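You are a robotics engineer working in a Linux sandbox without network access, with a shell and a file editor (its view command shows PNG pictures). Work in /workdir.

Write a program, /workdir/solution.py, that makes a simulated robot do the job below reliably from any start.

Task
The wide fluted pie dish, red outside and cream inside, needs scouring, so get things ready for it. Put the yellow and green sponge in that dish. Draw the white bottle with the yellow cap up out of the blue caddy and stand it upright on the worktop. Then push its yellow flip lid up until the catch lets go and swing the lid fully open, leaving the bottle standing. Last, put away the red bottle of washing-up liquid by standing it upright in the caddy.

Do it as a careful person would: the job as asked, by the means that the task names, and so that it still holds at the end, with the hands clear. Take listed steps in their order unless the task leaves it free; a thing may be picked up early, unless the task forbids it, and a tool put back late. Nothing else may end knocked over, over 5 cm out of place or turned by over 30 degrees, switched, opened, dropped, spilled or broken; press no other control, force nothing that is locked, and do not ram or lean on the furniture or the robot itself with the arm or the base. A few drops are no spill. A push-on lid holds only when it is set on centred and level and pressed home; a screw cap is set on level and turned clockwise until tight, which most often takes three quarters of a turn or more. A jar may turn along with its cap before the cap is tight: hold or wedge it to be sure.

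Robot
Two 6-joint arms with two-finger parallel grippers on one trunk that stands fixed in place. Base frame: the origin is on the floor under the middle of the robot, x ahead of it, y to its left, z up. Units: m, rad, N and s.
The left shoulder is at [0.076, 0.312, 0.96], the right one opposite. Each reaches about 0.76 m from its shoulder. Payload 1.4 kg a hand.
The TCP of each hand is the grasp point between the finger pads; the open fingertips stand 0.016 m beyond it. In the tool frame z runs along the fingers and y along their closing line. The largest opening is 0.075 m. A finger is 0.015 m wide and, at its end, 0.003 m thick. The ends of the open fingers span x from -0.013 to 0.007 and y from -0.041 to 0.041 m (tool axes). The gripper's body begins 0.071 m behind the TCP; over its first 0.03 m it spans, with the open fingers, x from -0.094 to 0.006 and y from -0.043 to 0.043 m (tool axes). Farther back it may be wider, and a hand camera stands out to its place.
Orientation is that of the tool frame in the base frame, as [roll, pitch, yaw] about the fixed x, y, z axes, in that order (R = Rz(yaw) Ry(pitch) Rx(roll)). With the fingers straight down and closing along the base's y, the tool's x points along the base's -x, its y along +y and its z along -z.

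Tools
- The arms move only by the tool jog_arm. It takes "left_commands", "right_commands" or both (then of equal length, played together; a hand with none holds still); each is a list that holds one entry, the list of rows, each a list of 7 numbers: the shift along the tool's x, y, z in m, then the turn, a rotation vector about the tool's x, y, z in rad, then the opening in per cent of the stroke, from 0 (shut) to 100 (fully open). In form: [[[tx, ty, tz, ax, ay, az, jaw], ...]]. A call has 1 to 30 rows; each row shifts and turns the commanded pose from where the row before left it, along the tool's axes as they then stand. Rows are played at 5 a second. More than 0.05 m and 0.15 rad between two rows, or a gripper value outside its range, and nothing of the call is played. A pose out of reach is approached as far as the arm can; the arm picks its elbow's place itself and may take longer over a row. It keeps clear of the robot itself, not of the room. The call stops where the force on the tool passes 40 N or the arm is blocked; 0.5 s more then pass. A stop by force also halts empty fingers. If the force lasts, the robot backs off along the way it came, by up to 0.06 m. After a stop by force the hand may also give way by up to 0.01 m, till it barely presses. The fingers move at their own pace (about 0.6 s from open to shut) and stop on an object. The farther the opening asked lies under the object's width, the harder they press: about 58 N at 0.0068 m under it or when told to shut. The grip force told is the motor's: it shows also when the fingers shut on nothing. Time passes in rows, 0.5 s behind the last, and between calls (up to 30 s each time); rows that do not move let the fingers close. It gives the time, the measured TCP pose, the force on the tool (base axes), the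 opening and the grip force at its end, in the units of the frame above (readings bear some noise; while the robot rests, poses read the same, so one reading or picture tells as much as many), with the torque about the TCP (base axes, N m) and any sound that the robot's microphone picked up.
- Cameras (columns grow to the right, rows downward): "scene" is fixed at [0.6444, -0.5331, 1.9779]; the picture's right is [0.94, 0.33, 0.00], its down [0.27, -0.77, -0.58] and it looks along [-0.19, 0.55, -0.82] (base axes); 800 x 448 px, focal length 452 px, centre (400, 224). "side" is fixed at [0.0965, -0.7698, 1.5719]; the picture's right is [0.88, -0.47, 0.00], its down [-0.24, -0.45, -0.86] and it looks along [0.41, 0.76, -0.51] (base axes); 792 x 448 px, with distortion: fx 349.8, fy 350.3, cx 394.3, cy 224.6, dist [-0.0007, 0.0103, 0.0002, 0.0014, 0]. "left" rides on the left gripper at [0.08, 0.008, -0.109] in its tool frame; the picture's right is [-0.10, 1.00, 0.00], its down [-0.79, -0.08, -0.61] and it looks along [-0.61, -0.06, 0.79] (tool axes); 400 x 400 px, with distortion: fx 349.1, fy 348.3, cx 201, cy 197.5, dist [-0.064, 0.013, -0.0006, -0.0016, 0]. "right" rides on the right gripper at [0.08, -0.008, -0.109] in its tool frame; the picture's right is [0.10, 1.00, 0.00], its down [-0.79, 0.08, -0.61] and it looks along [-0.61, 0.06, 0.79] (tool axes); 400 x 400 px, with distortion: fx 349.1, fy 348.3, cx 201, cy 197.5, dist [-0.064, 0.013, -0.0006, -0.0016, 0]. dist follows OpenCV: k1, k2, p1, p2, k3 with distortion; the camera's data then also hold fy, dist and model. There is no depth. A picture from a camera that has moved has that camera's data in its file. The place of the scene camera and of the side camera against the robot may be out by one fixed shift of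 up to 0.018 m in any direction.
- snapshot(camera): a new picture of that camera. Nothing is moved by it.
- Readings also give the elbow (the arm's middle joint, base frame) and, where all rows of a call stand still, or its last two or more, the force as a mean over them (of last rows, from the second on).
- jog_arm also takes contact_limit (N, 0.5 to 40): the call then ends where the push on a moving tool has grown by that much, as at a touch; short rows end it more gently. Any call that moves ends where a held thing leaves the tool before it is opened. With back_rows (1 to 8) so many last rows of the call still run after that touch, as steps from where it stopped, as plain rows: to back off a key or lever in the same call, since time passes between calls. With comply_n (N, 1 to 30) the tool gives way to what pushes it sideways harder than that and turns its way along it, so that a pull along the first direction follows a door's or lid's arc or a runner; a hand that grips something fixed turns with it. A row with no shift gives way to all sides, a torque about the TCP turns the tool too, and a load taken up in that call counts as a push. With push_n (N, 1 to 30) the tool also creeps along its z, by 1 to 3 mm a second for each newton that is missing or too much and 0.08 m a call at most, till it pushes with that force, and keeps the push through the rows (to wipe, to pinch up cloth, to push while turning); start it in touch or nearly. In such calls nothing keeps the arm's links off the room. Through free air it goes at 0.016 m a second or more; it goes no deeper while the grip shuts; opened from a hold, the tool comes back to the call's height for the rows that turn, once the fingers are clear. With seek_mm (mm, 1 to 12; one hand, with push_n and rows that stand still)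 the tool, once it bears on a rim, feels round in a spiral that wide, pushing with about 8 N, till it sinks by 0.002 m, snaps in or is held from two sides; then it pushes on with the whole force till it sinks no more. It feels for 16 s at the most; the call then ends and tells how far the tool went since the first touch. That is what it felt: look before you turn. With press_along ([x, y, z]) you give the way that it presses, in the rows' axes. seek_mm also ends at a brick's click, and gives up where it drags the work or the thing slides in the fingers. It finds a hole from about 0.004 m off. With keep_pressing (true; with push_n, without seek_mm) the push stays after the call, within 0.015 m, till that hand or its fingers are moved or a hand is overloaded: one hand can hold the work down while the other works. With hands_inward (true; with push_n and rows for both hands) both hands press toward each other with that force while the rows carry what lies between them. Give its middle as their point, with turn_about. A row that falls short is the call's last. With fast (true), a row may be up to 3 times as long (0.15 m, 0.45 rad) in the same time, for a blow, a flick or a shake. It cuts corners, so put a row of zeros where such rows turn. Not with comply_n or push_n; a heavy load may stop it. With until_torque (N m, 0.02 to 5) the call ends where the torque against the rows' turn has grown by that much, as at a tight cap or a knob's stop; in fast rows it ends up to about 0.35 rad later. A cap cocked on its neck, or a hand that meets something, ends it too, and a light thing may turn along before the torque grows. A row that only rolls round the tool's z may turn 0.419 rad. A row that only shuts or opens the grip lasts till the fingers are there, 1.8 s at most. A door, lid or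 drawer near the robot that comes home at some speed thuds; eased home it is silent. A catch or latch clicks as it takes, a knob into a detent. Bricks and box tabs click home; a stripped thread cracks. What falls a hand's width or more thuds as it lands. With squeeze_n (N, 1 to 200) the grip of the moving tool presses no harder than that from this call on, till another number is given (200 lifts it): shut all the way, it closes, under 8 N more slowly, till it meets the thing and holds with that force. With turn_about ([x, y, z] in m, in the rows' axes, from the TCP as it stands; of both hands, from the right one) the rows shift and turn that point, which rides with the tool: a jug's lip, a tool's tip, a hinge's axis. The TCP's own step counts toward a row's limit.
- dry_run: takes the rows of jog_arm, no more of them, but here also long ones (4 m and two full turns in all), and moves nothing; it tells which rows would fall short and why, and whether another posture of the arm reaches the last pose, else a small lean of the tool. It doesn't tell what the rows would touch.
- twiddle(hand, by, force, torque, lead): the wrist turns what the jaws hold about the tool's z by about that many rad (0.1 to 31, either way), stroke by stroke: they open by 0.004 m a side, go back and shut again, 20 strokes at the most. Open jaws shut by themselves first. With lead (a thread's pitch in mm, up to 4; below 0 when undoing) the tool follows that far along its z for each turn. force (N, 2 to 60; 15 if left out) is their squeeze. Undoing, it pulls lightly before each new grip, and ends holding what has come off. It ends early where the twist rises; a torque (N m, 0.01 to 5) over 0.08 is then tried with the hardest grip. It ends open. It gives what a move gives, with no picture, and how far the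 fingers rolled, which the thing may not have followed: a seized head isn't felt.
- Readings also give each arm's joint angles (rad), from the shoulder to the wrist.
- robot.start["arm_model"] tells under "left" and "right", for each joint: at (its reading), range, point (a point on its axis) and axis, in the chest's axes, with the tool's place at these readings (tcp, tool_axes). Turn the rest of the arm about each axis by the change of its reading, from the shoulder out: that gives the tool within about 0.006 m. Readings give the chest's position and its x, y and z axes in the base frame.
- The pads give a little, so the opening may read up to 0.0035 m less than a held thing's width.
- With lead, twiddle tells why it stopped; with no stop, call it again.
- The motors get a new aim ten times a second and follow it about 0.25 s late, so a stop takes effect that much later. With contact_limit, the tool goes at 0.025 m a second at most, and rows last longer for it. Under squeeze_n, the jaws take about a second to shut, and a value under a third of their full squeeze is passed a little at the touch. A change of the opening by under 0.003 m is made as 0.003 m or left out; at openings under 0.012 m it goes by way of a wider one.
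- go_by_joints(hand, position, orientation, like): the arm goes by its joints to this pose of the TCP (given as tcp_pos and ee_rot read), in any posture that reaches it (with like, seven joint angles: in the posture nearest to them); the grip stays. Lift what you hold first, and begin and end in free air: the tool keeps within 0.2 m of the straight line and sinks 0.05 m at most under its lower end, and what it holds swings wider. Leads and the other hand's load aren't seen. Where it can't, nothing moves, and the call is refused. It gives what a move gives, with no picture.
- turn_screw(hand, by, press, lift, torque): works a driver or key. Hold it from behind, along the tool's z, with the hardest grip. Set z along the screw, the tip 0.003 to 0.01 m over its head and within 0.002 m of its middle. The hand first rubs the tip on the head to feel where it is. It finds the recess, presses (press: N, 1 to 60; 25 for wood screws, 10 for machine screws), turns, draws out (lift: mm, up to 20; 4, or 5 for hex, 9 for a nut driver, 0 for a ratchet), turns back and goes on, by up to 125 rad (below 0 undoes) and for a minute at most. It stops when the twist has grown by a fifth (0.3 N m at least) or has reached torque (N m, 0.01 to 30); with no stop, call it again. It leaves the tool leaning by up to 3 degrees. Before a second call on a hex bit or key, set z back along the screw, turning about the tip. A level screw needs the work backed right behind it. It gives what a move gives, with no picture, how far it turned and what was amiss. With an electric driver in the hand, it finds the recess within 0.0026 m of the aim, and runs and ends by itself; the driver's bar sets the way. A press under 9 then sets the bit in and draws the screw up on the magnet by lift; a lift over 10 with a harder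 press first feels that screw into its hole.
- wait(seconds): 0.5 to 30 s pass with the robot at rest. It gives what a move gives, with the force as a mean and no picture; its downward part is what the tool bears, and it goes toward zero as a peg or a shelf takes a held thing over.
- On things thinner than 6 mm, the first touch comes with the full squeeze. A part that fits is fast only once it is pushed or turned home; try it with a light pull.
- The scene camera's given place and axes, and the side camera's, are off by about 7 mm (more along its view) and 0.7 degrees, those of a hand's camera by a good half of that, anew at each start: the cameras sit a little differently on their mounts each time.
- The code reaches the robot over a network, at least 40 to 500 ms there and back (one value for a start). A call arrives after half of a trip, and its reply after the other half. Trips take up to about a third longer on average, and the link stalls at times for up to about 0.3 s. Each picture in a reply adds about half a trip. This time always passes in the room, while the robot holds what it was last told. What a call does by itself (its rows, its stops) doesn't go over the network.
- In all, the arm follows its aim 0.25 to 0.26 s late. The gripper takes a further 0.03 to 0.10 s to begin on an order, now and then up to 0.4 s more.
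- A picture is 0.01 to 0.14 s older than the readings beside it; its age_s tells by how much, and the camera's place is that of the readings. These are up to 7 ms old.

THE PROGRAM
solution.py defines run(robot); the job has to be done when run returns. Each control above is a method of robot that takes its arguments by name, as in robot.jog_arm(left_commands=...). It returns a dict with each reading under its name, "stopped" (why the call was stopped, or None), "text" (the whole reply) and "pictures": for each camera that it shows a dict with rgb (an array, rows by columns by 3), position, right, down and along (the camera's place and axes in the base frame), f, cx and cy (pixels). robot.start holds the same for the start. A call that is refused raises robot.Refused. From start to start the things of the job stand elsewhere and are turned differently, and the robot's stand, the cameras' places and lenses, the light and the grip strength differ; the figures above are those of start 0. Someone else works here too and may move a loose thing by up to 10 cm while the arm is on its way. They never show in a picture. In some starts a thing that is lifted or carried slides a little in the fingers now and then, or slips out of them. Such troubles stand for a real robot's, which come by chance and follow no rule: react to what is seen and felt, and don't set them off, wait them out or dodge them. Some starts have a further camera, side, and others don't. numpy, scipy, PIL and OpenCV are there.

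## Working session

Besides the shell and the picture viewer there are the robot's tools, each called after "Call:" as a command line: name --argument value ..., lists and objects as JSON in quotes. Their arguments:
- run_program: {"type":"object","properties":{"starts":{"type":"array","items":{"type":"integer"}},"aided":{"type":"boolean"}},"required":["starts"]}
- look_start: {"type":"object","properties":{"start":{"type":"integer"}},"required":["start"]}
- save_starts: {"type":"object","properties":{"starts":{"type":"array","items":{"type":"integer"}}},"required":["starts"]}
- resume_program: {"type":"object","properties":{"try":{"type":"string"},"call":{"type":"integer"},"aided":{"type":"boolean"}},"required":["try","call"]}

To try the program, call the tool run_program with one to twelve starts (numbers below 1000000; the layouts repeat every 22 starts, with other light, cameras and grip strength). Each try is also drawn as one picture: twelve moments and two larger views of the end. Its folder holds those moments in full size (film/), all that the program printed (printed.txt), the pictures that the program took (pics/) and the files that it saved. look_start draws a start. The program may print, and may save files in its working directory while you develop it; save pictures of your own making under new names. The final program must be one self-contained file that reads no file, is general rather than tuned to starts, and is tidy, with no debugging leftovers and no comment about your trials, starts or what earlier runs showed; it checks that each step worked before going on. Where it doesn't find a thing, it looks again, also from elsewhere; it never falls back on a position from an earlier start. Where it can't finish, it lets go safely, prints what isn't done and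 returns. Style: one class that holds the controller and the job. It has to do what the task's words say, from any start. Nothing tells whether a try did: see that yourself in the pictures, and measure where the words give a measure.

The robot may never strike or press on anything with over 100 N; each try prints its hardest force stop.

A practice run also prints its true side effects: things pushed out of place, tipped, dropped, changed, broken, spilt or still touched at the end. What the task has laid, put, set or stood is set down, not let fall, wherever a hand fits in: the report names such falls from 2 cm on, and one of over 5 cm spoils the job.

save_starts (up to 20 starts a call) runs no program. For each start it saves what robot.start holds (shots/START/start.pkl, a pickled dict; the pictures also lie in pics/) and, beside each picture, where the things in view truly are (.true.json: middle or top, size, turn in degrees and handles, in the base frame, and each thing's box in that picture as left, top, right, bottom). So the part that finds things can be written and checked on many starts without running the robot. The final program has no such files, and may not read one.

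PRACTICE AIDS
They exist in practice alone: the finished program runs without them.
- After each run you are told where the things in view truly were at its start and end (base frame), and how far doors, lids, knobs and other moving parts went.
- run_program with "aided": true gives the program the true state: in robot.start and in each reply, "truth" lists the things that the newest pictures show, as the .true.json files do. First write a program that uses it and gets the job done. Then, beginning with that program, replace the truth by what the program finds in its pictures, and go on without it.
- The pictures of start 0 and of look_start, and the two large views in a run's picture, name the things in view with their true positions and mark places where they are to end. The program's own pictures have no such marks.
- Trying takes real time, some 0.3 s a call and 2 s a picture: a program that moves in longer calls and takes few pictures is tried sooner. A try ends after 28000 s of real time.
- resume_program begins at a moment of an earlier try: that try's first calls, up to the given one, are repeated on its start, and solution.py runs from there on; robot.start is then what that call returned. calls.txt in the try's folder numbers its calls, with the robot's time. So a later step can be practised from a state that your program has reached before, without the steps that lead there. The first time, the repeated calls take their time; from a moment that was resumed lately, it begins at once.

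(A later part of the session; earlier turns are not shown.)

```bash
cd /workdir; mkdir -p tools view; cat > tools/summ.py <<'E'
import pickle,json,numpy as np,sys
for i in range(40):
    s=pickle.load(open(f'shots/{i}/start.pkl','rb'))
    t=json.load(open(f'shots/{i}/pics/000_scene.true.json'))
    d={x['name']:x for x in t['things']}
    print(i,list(s['pictures']),'L',s['left_tcp_pos'],'R',s['right_tcp_pos'],'chest',s['chest position'], 'cam',s['pictures']['scene']['position'], s['pictures']['scene']['f'])
    if i<24:
      for n in ['main worktop','sponge','pie dish','cream cleaner','washing-up liquid','carry caddy']:
        x=d.get(n)
        if x is None: print('   ',n,'MISSING'); continue
        print('   ',n[:8],x.get('centre',x.get('top')),x.get('size'),x.get('yaw'),x.get('foot_top_z',''))
      x=d.get('cream cleaner flip lid'); print('    lid',x['centre'],x['handles'],x['axis'],x['pivot'],x['shut_open'], [k for k in d if k not in ['main worktop','sponge','pie dish','cream cleaner','washing-up liquid','carry caddy','cream cleaner flip lid']])
E
python3 tools/summ.py
```

```text
0 ['scene', 'right', 'left', 'side'] L [0.2365, 0.4624, 1.0344] R [0.2926, -0.3781, 0.8844] chest [-0.0, 0.0, 0.9601] cam [ 0.6444 -0.5331  1.9779] 452.5
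    main wor [0.74, -0.16, 0.923] [1.64, 0.7] -90.0 
    sponge [0.463, -0.034, 0.939] None None 
    pie dish [0.662, -0.099, 0.945] [0.252, 0.254, 0.045] -92.0 [0.923, 0.968]
    cream cl [0.502, 0.15, 1.03] [0.08, 0.046, 0.205] -90.0 [0.927, 1.132]
    washing- [0.459, -0.249, 1.035] [0.078, 0.05, 0.225] -48.0 [0.923, 1.148]
    carry ca [0.561, 0.24, 1.028] [0.36, 0.26, 0.21] -90.0 [0.923, 1.133]
    lid [0.502, 0.15, 1.137] [[0.48, 0.15, 1.134]] [0.0, 1.0, 0.0] [0.522, 0.15, 1.134] [0.0, 150.0] ['grey-blue bowl', 'kitchen scale tare button']
1 ['scene', 'right', 'left', 'side'] L [0.3065, 0.3021, 0.8885] R [0.307, -0.2979, 0.8877] chest [0.0, 0.0, 0.9601] cam [0.0386 0.6399 1.8486] 566.1
    main wor [0.74, -0.06, 0.923] [1.64, 0.7] -90.0 
    sponge [0.412, -0.03, 0.939] None None 
    pie dish [0.653, -0.165, 0.945] [0.252, 0.254, 0.045] -88.0 [0.923, 0.968]
    cream cl [0.541, 0.198, 1.03] [0.08, 0.046, 0.205] -90.0 [0.927, 1.132]
    washing- [0.421, -0.188, 1.035] [0.078, 0.05, 0.225] -99.0 [0.923, 1.148]
    carry ca [0.6, 0.288, 1.028] [0.36, 0.26, 0.21] -90.0 [0.923, 1.133]
    lid [0.541, 0.198, 1.137] [[0.519, 0.198, 1.134]] [0.0, 1.0, 0.0] [0.561, 0.198, 1.134] [0.0, 150.0] ['grey-blue bowl', 'cutlery drawer']
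2 ['scene', 'right', 'left', 'side'] L [0.306, 0.3001, 0.8854] R [0.292, -0.3777, 0.8844] chest [0.0, 0.0001, 0.9599] cam [0.5203 1.0736 1.9388] 615.4
    main wor [0.74, -0.16, 0.923] [1.64, 0.7] -90.0 
    sponge [0.43, -0.088, 0.939] None None 
    pie dish [0.673, -0.19, 0.945] [0.252, 0.254, 0.045] -123.0 [0.923, 0.968]
    cream cl [0.541, 0.098, 1.03] [0.08, 0.046, 0.205] -90.0 [0.927, 1.132]
    washing- [0.418, -0.248, 1.035] [0.078, 0.05, 0.225] -22.0 [0.923, 1.148]
    carry ca [0.6, 0.188, 1.028] [0.36, 0.26, 0.21] -90.0 [0.923, 1.133]
    lid [0.541, 0.098, 1.137] [[0.519, 0.098, 1.134]] [0.0, 1.0, 0.0] [0.561, 0.098, 1.134] [0.0, 150.0] ['cutlery drawer', 'grey-blue bowl']
3 ['scene', 'right', 'left', 'side'] L [0.3059, 0.3003, 0.8859] R [0.3065, -0.3003, 0.8846] chest [0.0, -0.0001, 0.96] cam [0.6309 0.8849 1.7872] 615.4
    main wor [0.74, -0.06, 0.923] [1.64, 0.7] -90.0 
    sponge [0.437, -0.038, 0.939] None None 
    pie dish [0.704, -0.153, 0.945] [0.252, 0.254, 0.045] -156.0 [0.923, 0.968]
    cream cl [0.541, 0.226, 1.03] [0.08, 0.046, 0.205] -90.0 [0.927, 1.132]
    washing- [0.405, -0.201, 1.035] [0.078, 0.05, 0.225] 142.0 [0.923, 1.148]
    carry ca [0.6, 0.316, 1.028] [0.36, 0.26, 0.21] -90.0 [0.923, 1.133]
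    lid [0.541, 0.226, 1.137] [[0.519, 0.226, 1.134]] [0.0, 1.0, 0.0] [0.561, 0.226, 1.134] [0.0, 150.0] ['grey-blue bowl', 'cutlery drawer']
4 ['scene', 'right', 'left', 'side'] L [0.2373, 0.4635, 1.0346] R [0.3064, -0.3001, 0.8845] chest [0.0, 0.0, 0.9599] cam [-0.0131  0.6463  2.2476] 615.4
    main wor [0.74, -0.11, 0.923] [1.64, 0.7] -90.0 
    sponge [0.447, 0.02, 0.939] None None 
    pie dish [0.672, -0.093, 0.945] [0.252, 0.254, 0.045] -162.0 [0.923, 0.968]
    cream cl [0.493, 0.2, 1.03] [0.08, 0.046, 0.205] -90.0 [0.927, 1.132]
    washing- [0.417, -0.193, 1.035] [0.078, 0.05, 0.225] -167.0 [0.923, 1.148]
    carry ca [0.552, 0.29, 1.028] [0.36, 0.26, 0.21] -90.0 [0.923, 1.133]
    lid [0.493, 0.2, 1.137] [[0.471, 0.2, 1.134]] [0.0, 1.0, 0.0] [0.513, 0.2, 1.134] [0.0, 150.0] ['grey-blue bowl']
5 ['scene', 'right', 'left', 'side'] L [0.3083, 0.3001, 0.8869] R [0.2933, -0.3783, 0.8844] chest [0.0001, -0.0001, 0.9598] cam [0.2234 0.9935 2.0543] 615.4
    main wor [0.74, -0.16, 0.923] [1.64, 0.7] -90.0 
    sponge [0.414, -0.078, 0.939] None None 
    pie dish [0.684, -0.297, 0.945] [0.252, 0.254, 0.045] 107.0 [0.923, 0.968]
    cream cl [0.541, 0.134, 1.03] [0.08, 0.046, 0.205] -90.0 [0.927, 1.132]
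    washing- [0.429, -0.289, 1.035] [0.078, 0.05, 0.225] 172.0 [0.923, 1.148]
    carry ca [0.6, 0.224, 1.028] [0.36, 0.26, 0.21] -90.0 [0.923, 1.133]
    lid [0.541, 0.134, 1.137] [[0.519, 0.134, 1.134]] [0.0, 1.0, 0.0] [0.561, 0.134, 1.134] [0.0, 150.0] ['grey-blue bowl', 'cutlery drawer']
6 ['scene', 'right', 'left', 'side'] L [0.3051, 0.3011, 0.8879] R [0.3072, -0.2976, 0.8851] chest [-0.0, 0.0001, 0.9601] cam [0.4119 0.6538 1.9242] 615.4
    main wor [0.74, -0.16, 0.923] [1.64, 0.7] -90.0 
    sponge [0.411, -0.125, 0.939] None None 
    pie dish [0.742, -0.341, 0.945] [0.252, 0.254, 0.045] -94.0 [0.923, 0.968]
    cream cl [0.541, 0.103, 1.03] [0.08, 0.046, 0.205] -90.0 [0.927, 1.132]
    washing- [0.508, -0.249, 1.035] [0.078, 0.05, 0.225] 34.0 [0.923, 1.148]
    carry ca [0.6, 0.193, 1.028] [0.36, 0.26, 0.21] -90.0 [0.923, 1.133]
    lid [0.541, 0.103, 1.137] [[0.519, 0.103, 1.134]] [0.0, 1.0, 0.0] [0.561, 0.103, 1.134] [0.0, 150.0] ['cutlery drawer', 'grey-blue bowl']
7 ['scene', 'right', 'left', 'side'] L [0.3028, 0.3021, 0.8914] R [0.3059, -0.2976, 0.8843] chest [0.0001, -0.0001, 0.9601] cam [ 0.6248 -0.7264  1.6721] 434.7
    main wor [0.74, -0.06, 0.923] [1.64, 0.7] -90.0 
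    sponge [0.408, 0.067, 0.939] None None 
    pie dish [0.705, -0.071, 0.945] [0.252, 0.254, 0.045] 6.0 [0.923, 0.968]
    cream cl [0.541, 0.201, 1.03] [0.08, 0.046, 0.205] -90.0 [0.927, 1.132]
    washing- [0.512, -0.247, 1.035] [0.078, 0.05, 0.225] 93.0 [0.923, 1.148]
    carry ca [0.6, 0.291, 1.028] [0.36, 0.26, 0.21] -90.0 [0.923, 1.133]
    lid [0.541, 0.201, 1.137] [[0.519, 0.201, 1.134]] [0.0, 1.0, 0.0] [0.561, 0.201, 1.134] [0.0, 150.0] ['grey-blue bowl', 'cutlery drawer']
8 ['scene', 'right', 'left', 'side'] L [0.3062, 0.2998, 0.8851] R [0.2925, -0.3777, 0.8843] chest [-0.0001, 0.0001, 0.96] cam [ 0.6466 -0.6379  1.9798] 370.0
    main wor [0.74, -0.21, 0.923] [1.64, 0.7] -90.0 
    sponge [0.438, -0.108, 0.939] None None 
    pie dish [0.666, -0.339, 0.945] [0.252, 0.254, 0.045] -97.0 [0.923, 0.968]
    cream cl [0.541, 0.075, 1.03] [0.08, 0.046, 0.205] -90.0 [0.927, 1.132]
    washing- [0.427, -0.231, 1.035] [0.078, 0.05, 0.225] 68.0 [0.923, 1.148]
    carry ca [0.6, 0.165, 1.028] [0.36, 0.26, 0.21] -90.0 [0.923, 1.133]
    lid [0.541, 0.075, 1.137] [[0.519, 0.075, 1.134]] [0.0, 1.0, 0.0] [0.561, 0.075, 1.134] [0.0, 150.0] ['cutlery drawer', 'grey-blue bowl']
9 ['scene', 'right', 'left', 'side'] L [0.2368, 0.4627, 1.0344] R [0.2992, -0.2465, 0.8843] chest [-0.0001, -0.0001, 0.96] cam [ 0.0563 -0.3881  1.9704] 511.9
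    main wor [0.74, -0.16, 0.923] [1.64, 0.7] -90.0 
    sponge [0.432, -0.074, 0.939] None None 
    pie dish [0.669, -0.247, 0.945] [0.252, 0.254, 0.045] 93.0 [0.923, 0.968]
    cream cl [0.489, 0.15, 1.03] [0.08, 0.046, 0.205] -90.0 [0.927, 1.132]
    washing- [0.471, -0.319, 1.035] [0.078, 0.05, 0.225] 81.0 [0.923, 1.148]
    carry ca [0.548, 0.24, 1.028] [0.36, 0.26, 0.21] -90.0 [0.923, 1.133]
    lid [0.489, 0.15, 1.137] [[0.467, 0.15, 1.134]] [0.0, 1.0, 0.0] [0.509, 0.15, 1.134] [0.0, 150.0] ['grey-blue bowl', 'left crockery cupboard door']
10 ['scene', 'right', 'left', 'side'] L [0.3052, 0.3001, 0.8882] R [0.2922, -0.378, 0.8844] chest [0.0, 0.0001, 0.9599] cam [0.3163 0.9438 2.1048] 615.4
    main wor [0.74, -0.16, 0.923] [1.64, 0.7] -90.0 
    sponge [0.479, -0.108, 0.939] None None 
    pie dish [0.713, -0.224, 0.945] [0.252, 0.254, 0.045] 17.0 [0.923, 0.968]
    cream cl [0.541, 0.127, 1.03] [0.08, 0.046, 0.205] -90.0 [0.927, 1.132]
    washing- [0.432, -0.241, 1.035] [0.078, 0.05, 0.225] -61.0 [0.923, 1.148]
    carry ca [0.6, 0.217, 1.028] [0.36, 0.26, 0.21] -90.0 [0.923, 1.133]
    lid [0.541, 0.127, 1.137] [[0.519, 0.127, 1.134]] [0.0, 1.0, 0.0] [0.561, 0.127, 1.134] [0.0, 150.0] ['grey-blue bowl', 'cutlery drawer']
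11 ['scene', 'right', 'left', 'side'] L [0.3024, 0.3021, 0.8906] R [0.3066, -0.298, 0.8844] chest [0.0, -0.0001, 0.9599] cam [-0.0664 -0.7045  2.1538] 571.8
    main wor [0.74, -0.26, 0.923] [1.64, 0.7] -90.0 
    sponge [0.487, -0.106, 0.939] None None 
    pie dish [0.704, -0.288, 0.945] [0.252, 0.254, 0.045] -80.0 [0.923, 0.968]
    cream cl [0.541, 0.085, 1.03] [0.08, 0.046, 0.205] -90.0 [0.927, 1.132]
    washing- [0.506, -0.329, 1.035] [0.078, 0.05, 0.225] -106.0 [0.923, 1.148]
    carry ca [0.6, 0.175, 1.028] [0.36, 0.26, 0.21] -90.0 [0.923, 1.133]
    lid [0.541, 0.085, 1.137] [[0.519, 0.085, 1.134]] [0.0, 1.0, 0.0] [0.561, 0.085, 1.134] [0.0, 150.0] ['cutlery drawer', 'grey-blue bowl', 'oven function knob', 'left crockery cupboard door']
12 ['scene', 'right', 'left', 'side'] L [0.2366, 0.4636, 1.0346] R [0.2944, -0.3785, 0.8845] chest [0.0001, 0.0002, 0.96] cam [0.4541 0.7966 1.8116] 615.4
    main wor [0.74, -0.16, 0.923] [1.64, 0.7] -90.0 
    sponge [0.441, -0.105, 0.939] None None 
    pie dish [0.652, -0.14, 0.945] [0.252, 0.254, 0.045] -174.0 [0.923, 0.968]
    cream cl [0.505, 0.15, 1.03] [0.08, 0.046, 0.205] -90.0 [0.927, 1.132]
    washing- [0.454, -0.269, 1.035] [0.078, 0.05, 0.225] 164.0 [0.923, 1.148]
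    carry ca [0.564, 0.24, 1.028] [0.36, 0.26, 0.21] -90.0 [0.923, 1.133]
    lid [0.505, 0.15, 1.137] [[0.483, 0.15, 1.134]] [0.0, 1.0, 0.0] [0.525, 0.15, 1.134] [0.0, 150.0] ['grey-blue bowl']
13 ['scene', 'right', 'left', 'side'] L [0.3115, 0.3001, 0.888] R [0.2935, -0.3786, 0.8849] chest [0.0, -0.0001, 0.96] cam [0.2793 0.6885 1.8024] 613.6
    main wor [0.74, -0.16, 0.923] [1.64, 0.7] -90.0 
    sponge [0.485, -0.076, 0.939] None None 
    pie dish [0.698, -0.294, 0.945] [0.252, 0.254, 0.045] 81.0 [0.923, 0.968]
    cream cl [0.541, 0.107, 1.03] [0.08, 0.046, 0.205] -90.0 [0.927, 1.132]
    washing- [0.461, -0.272, 1.035] [0.078, 0.05, 0.225] -152.0 [0.923, 1.148]
    carry ca [0.6, 0.197, 1.028] [0.36, 0.26, 0.21] -90.0 [0.923, 1.133]
    lid [0.541, 0.107, 1.137] [[0.519, 0.107, 1.134]] [0.0, 1.0, 0.0] [0.561, 0.107, 1.134] [0.0, 150.0] ['cutlery drawer', 'grey-blue bowl']
14 ['scene', 'right', 'left', 'side'] L [0.3057, 0.3004, 1.033] R [0.2366, -0.4626, 1.0343] chest [-0.0001, 0.0001, 0.9599] cam [0.0359 0.6676 2.2586] 615.4
    main wor [0.74, -0.16, 0.923] [1.64, 0.7] -90.0 
    sponge [0.403, -0.041, 0.939] None None 
    pie dish [0.696, -0.283, 0.945] [0.252, 0.254, 0.045] 12.0 [0.923, 0.968]
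    cream cl [0.541, 0.095, 1.03] [0.08, 0.046, 0.205] -90.0 [0.927, 1.132]
    washing- [0.397, -0.287, 1.035] [0.078, 0.05, 0.225] -70.0 [0.923, 1.148]
    carry ca [0.6, 0.185, 1.028] [0.36, 0.26, 0.21] -90.0 [0.923, 1.133]
    lid [0.541, 0.095, 1.137] [[0.519, 0.095, 1.134]] [0.0, 1.0, 0.0] [0.561, 0.095, 1.134] [0.0, 150.0] ['grey-blue bowl', 'cutlery drawer']
15 ['scene', 'right', 'left', 'side'] L [0.3067, 0.3021, 0.8857] R [0.294, -0.3777, 0.8845] chest [0.0001, -0.0, 0.9599] cam [0.2724 0.5938 1.8465] 615.4
    main wor [0.74, -0.36, 0.923] [1.64, 0.7] -90.0 
    sponge [0.41, -0.259, 0.939] None None 
    pie dish [0.638, -0.473, 0.945] [0.252, 0.254, 0.045] -173.0 [0.923, 0.968]
    cream cl [0.488, -0.05, 1.03] [0.08, 0.046, 0.205] -90.0 [0.927, 1.132]
    washing- [0.432, -0.473, 1.035] [0.078, 0.05, 0.225] -130.0 [0.923, 1.148]
    carry ca [0.547, 0.04, 1.028] [0.36, 0.26, 0.21] -90.0 [0.923, 1.133]
    lid [0.488, -0.05, 1.137] [[0.466, -0.05, 1.134]] [0.0, 1.0, 0.0] [0.508, -0.05, 1.134] [0.0, 150.0] ['cutlery drawer', 'grey-blue bowl', 'left crockery cupboard door']
16 ['scene', 'right', 'left', 'side'] L [0.2926, 0.3779, 0.8847] R [0.3058, -0.2981, 0.8846] chest [0.0, 0.0001, 0.9601] cam [0.4389 1.0261 1.9979] 615.4
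    main wor [0.74, -0.26, 0.923] [1.64, 0.7] -90.0 
    sponge [0.441, -0.124, 0.939] None None 
    pie dish [0.665, -0.251, 0.945] [0.252, 0.254, 0.045] 7.0 [0.923, 0.968]
    cream cl [0.508, 0.05, 1.03] [0.08, 0.046, 0.205] -90.0 [0.927, 1.132]
    washing- [0.48, -0.261, 1.035] [0.078, 0.05, 0.225] -78.0 [0.923, 1.148]
    carry ca [0.567, 0.14, 1.028] [0.36, 0.26, 0.21] -90.0 [0.923, 1.133]
    lid [0.508, 0.05, 1.137] [[0.486, 0.05, 1.134]] [0.0, 1.0, 0.0] [0.528, 0.05, 1.134] [0.0, 150.0] ['cutlery drawer', 'grey-blue bowl', 'left crockery cupboard door']
17 ['scene', 'right', 'left', 'side'] L [0.2931, 0.3762, 0.8841] R [0.2977, -0.2467, 0.8842] chest [-0.0, 0.0001, 0.9599] cam [0.2798 0.495  1.9871] 582.2
    main wor [0.74, -0.21, 0.923] [1.64, 0.7] -90.0 
    sponge [0.443, -0.072, 0.939] None None 
    pie dish [0.672, -0.285, 0.945] [0.252, 0.254, 0.045] -82.0 [0.923, 0.968]
    cream cl [0.493, 0.1, 1.03] [0.08, 0.046, 0.205] -90.0 [0.927, 1.132]
    washing- [0.449, -0.294, 1.035] [0.078, 0.05, 0.225] -122.0 [0.923, 1.148]
    carry ca [0.552, 0.19, 1.028] [0.36, 0.26, 0.21] -90.0 [0.923, 1.133]
    lid [0.493, 0.1, 1.137] [[0.471, 0.1, 1.134]] [0.0, 1.0, 0.0] [0.513, 0.1, 1.134] [0.0, 150.0] ['cutlery drawer', 'grey-blue bowl', 'left crockery cupboard door']
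18 ['scene', 'right', 'left', 'side'] L [0.3061, 0.3028, 0.8847] R [0.3062, -0.2979, 0.8844] chest [0.0001, 0.0001, 0.9601] cam [ 0.4267 -0.5735  1.9306] 424.5
    main wor [0.74, -0.06, 0.923] [1.64, 0.7] -90.0 
    sponge [0.421, -0.024, 0.939] None None 
    pie dish [0.682, -0.205, 0.945] [0.252, 0.254, 0.045] 90.0 [0.923, 0.968]
    cream cl [0.541, 0.204, 1.03] [0.08, 0.046, 0.205] -90.0 [0.927, 1.132]
    washing- [0.416, -0.158, 1.035] [0.078, 0.05, 0.225] -121.0 [0.923, 1.148]
    carry ca [0.6, 0.294, 1.028] [0.36, 0.26, 0.21] -90.0 [0.923, 1.133]
    lid [0.541, 0.204, 1.137] [[0.519, 0.204, 1.134]] [0.0, 1.0, 0.0] [0.561, 0.204, 1.134] [0.0, 150.0] ['grey-blue bowl', 'cutlery drawer']
19 ['scene', 'right', 'left', 'side'] L [0.2366, 0.4634, 1.0349] R [0.3067, -0.2982, 0.8841] chest [0.0, -0.0001, 0.9599] cam [ 0.2258 -0.6169  1.8603] 481.0
    main wor [0.74, -0.16, 0.923] [1.64, 0.7] -90.0 
    sponge [0.453, -0.027, 0.939] None None 
    pie dish [0.644, -0.247, 0.945] [0.252, 0.254, 0.045] 0.0 [0.923, 0.968]
    cream cl [0.478, 0.15, 1.03] [0.08, 0.046, 0.205] -90.0 [0.927, 1.132]
    washing- [0.467, -0.177, 1.035] [0.078, 0.05, 0.225] -92.0 [0.923, 1.148]
    carry ca [0.537, 0.24, 1.028] [0.36, 0.26, 0.21] -90.0 [0.923, 1.133]
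    lid [0.478, 0.15, 1.137] [[0.456, 0.15, 1.134]] [0.0, 1.0, 0.0] [0.498, 0.15, 1.134] [0.0, 150.0] ['grey-blue bowl']
20 ['scene', 'right', 'left', 'side'] L [0.2358, 0.4635, 1.0345] R [0.3053, -0.2999, 0.8843] chest [0.0001, -0.0001, 0.9601] cam [0.2728 0.8492 1.7814] 600.8
    main wor [0.74, -0.06, 0.923] [1.64, 0.7] -90.0 
    sponge [0.427, 0.017, 0.939] None None 
    pie dish [0.709, -0.003, 0.945] [0.252, 0.254, 0.045] 84.0 [0.923, 0.968]
    cream cl [0.475, 0.25, 1.03] [0.08, 0.046, 0.205] -90.0 [0.927, 1.132]
    washing- [0.43, -0.205, 1.035] [0.078, 0.05, 0.225] -150.0 [0.923, 1.148]
    carry ca [0.534, 0.34, 1.028] [0.36, 0.26, 0.21] -90.0 [0.923, 1.133]
    lid [0.475, 0.25, 1.137] [[0.453, 0.25, 1.134]] [0.0, 1.0, 0.0] [0.495, 0.25, 1.134] [0.0, 150.0] ['grey-blue bowl', 'kitchen scale']
21 ['scene', 'right', 'left', 'side'] L [0.3069, 0.2981, 0.8846] R [0.2921, -0.3773, 0.8843] chest [0.0, -0.0002, 0.96] cam [ 0.5936 -0.7383  1.8867] 375.4
    main wor [0.74, -0.26, 0.923] [1.64, 0.7] -90.0 
    sponge [0.41, -0.056, 0.939] None None 
    pie dish [0.653, -0.323, 0.945] [0.252, 0.254, 0.045] 85.0 [0.923, 0.968]
    cream cl [0.541, 0.094, 1.03] [0.08, 0.046, 0.205] -90.0 [0.927, 1.132]
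    washing- [0.46, -0.254, 1.035] [0.078, 0.05, 0.225] 61.0 [0.923, 1.148]
    carry ca [0.6, 0.184, 1.028] [0.36, 0.26, 0.21] -90.0 [0.923, 1.133]
    lid [0.541, 0.094, 1.137] [[0.519, 0.094, 1.134]] [0.0, 1.0, 0.0] [0.561, 0.094, 1.134] [0.0, 150.0] ['cutlery drawer', 'grey-blue bowl', 'left crockery cupboard door']
22 ['scene', 'right', 'left', 'side'] L [0.2366, 0.4625, 1.0342] R [0.2925, -0.3779, 0.8845] chest [-0.0001, -0.0001, 0.96] cam [0.7228 0.5842 1.9864] 615.4
    main wor [0.74, -0.16, 0.923] [1.64, 0.7] -90.0 
    sponge [0.463, -0.034, 0.939] None None 
    pie dish [0.662, -0.099, 0.945] [0.252, 0.254, 0.045] -92.0 [0.923, 0.968]
    cream cl [0.502, 0.15, 1.03] [0.08, 0.046, 0.205] -90.0 [0.927, 1.132]
    washing- [0.459, -0.249, 1.035] [0.078, 0.05, 0.225] -48.0 [0.923, 1.148]
    carry ca [0.561, 0.24, 1.028] [0.36, 0.26, 0.21] -90.0 [0.923, 1.133]
    lid [0.502, 0.15, 1.137] [[0.48, 0.15, 1.134]] [0.0, 1.0, 0.0] [0.522, 0.15, 1.134] [0.0, 150.0] ['grey-blue bowl', 'kitchen scale tare button']
23 ['scene', 'right', 'left', 'side'] L [0.3063, 0.3025, 0.8879] R [0.3069, -0.2977, 0.8875] chest [-0.0002, 0.0001, 0.96] cam [ 0.0347 -0.8433  2.01  ] 511.2
    main wor [0.74, -0.06, 0.923] [1.64, 0.7] -90.0 
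    sponge [0.412, -0.03, 0.939] None None 
    pie dish [0.653, -0.165, 0.945] [0.252, 0.254, 0.045] -88.0 [0.923, 0.968]
    cream cl [0.541, 0.198, 1.03] [0.08, 0.046, 0.205] -90.0 [0.927, 1.132]
    washing- [0.421, -0.188, 1.035] [0.078, 0.05, 0.225] -99.0 [0.923, 1.148]
    carry ca [0.6, 0.288, 1.028] [0.36, 0.26, 0.21] -90.0 [0.923, 1.133]
    lid [0.541, 0.198, 1.137] [[0.519, 0.198, 1.134]] [0.0, 1.0, 0.0] [0.561, 0.198, 1.134] [0.0, 150.0] ['grey-blue bowl', 'cutlery drawer']
24 ['scene', 'right', 'left', 'side'] L [0.3056, 0.3, 0.8854] R [0.2922, -0.3775, 0.8843] chest [-0.0001, 0.0001, 0.96] cam [0.2889 0.8129 1.6456] 591.8
25 ['scene', 'right', 'left', 'side'] L [0.306, 0.3, 0.8856] R [0.3066, -0.3003, 0.8844] chest [0.0002, 0.0, 0.96] cam [ 0.6412 -0.5855  1.9225] 374.4
26 ['scene', 'right', 'left', 'side'] L [0.237, 0.4634, 1.0347] R [0.3065, -0.3001, 0.8843] chest [-0.0001, -0.0, 0.9601] cam [0.2643 0.6855 1.8942] 615.4
27 ['scene', 'right', 'left', 'side'] L [0.3084, 0.3001, 0.8867] R [0.293, -0.3783, 0.8844] chest [-0.0001, -0.0001, 0.9602] cam [0.1848 0.9464 2.0943] 615.4
28 ['scene', 'right', 'left', 'side'] L [0.3051, 0.3009, 0.8879] R [0.3072, -0.2974, 0.885] chest [-0.0, -0.0, 0.9599] cam [0.2713 0.7    1.8388] 615.4
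29 ['scene', 'right', 'left', 'side'] L [0.3028, 0.3022, 0.8916] R [0.306, -0.2978, 0.8844] chest [0.0001, -0.0, 0.96] cam [ 0.6408 -0.8994  2.0308] 593.5
30 ['scene', 'right', 'left', 'side'] L [0.3065, 0.3, 0.8851] R [0.2924, -0.3777, 0.8842] chest [-0.0002, -0.0001, 0.9601] cam [0.374  0.7175 1.7733] 615.4
31 ['scene', 'right', 'left', 'side'] L [0.2369, 0.4627, 1.0344] R [0.2994, -0.2464, 0.8844] chest [-0.0001, -0.0, 0.9599] cam [ 0.3694 -0.6621  1.8777] 445.5
32 ['scene', 'right', 'left', 'side'] L [0.3051, 0.3001, 0.8884] R [0.2922, -0.378, 0.8845] chest [0.0002, 0.0, 0.9599] cam [ 0.1699 -0.4631  1.9611] 492.5
33 ['scene', 'right', 'left', 'side'] L [0.3026, 0.3023, 0.8905] R [0.3065, -0.298, 0.8845] chest [0.0, -0.0002, 0.9598] cam [0.036  0.5403 1.7804] 454.2
34 ['scene', 'right', 'left', 'side'] L [0.2365, 0.4634, 1.0347] R [0.2941, -0.3785, 0.8844] chest [0.0001, -0.0002, 0.9599] cam [0.6678 1.1907 1.833 ] 615.4
35 ['scene', 'right', 'left', 'side'] L [0.3116, 0.2999, 0.8883] R [0.2936, -0.3783, 0.8848] chest [0.0001, 0.0001, 0.9599] cam [0.0495 0.5534 1.8057] 480.7
36 ['scene', 'right', 'left', 'side'] L [0.3058, 0.3004, 1.0331] R [0.2365, -0.4626, 1.0344] chest [0.0002, 0.0001, 0.96] cam [0.7106 0.7458 1.7788] 615.4
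37 ['scene', 'right', 'left', 'side'] L [0.3066, 0.302, 0.8856] R [0.2942, -0.3777, 0.8846] chest [0.0001, 0.0001, 0.9599] cam [0.4852 0.5327 1.9392] 615.4
38 ['scene', 'right', 'left', 'side'] L [0.2928, 0.3778, 0.8846] R [0.3059, -0.298, 0.8845] chest [-0.0001, -0.0, 0.96] cam [-0.0286 -0.7665  2.1243] 582.9
39 ['scene', 'right', 'left', 'side'] L [0.2934, 0.3763, 0.8842] R [0.2977, -0.2468, 0.884] chest [-0.0, -0.0001, 0.96] cam [0.0758 0.5684 1.8384] 468.8
```

```bash
cd /workdir; cat > tools/mont.py <<'E'
import pickle,numpy as np,cv2,sys
def mont(ims,cols,fn):
    h=max(i.shape[0] for i in ims); w=max(i.shape[1] for i in ims)
    rows=(len(ims)+cols-1)//cols
    M=np.zeros((rows*h,cols*w,3),np.uint8)
    for k,i in enumerate(ims):
        M[k//cols*h:k//cols*h+i.shape[0],k%cols*w:k%cols*w+i.shape[1]]=i
    cv2.imwrite(fn,M[:,:,::-1])
if __name__=='__main__':
  for b in range(4):
    ims=[]
    for i in range(b*6,b*6+6):
        s=pickle.load(open(f'shots/{i}/start.pkl','rb'))
        im=s['pictures']['scene']['rgb'].copy()
        cv2.putText(im,str(i),(10,30),0,1,(255,0,0),2)
        ims.append(im)
    mont(ims,2,f'view/scene{b}.png')
E
python3 tools/mont.py
```

```text
(no output)
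```

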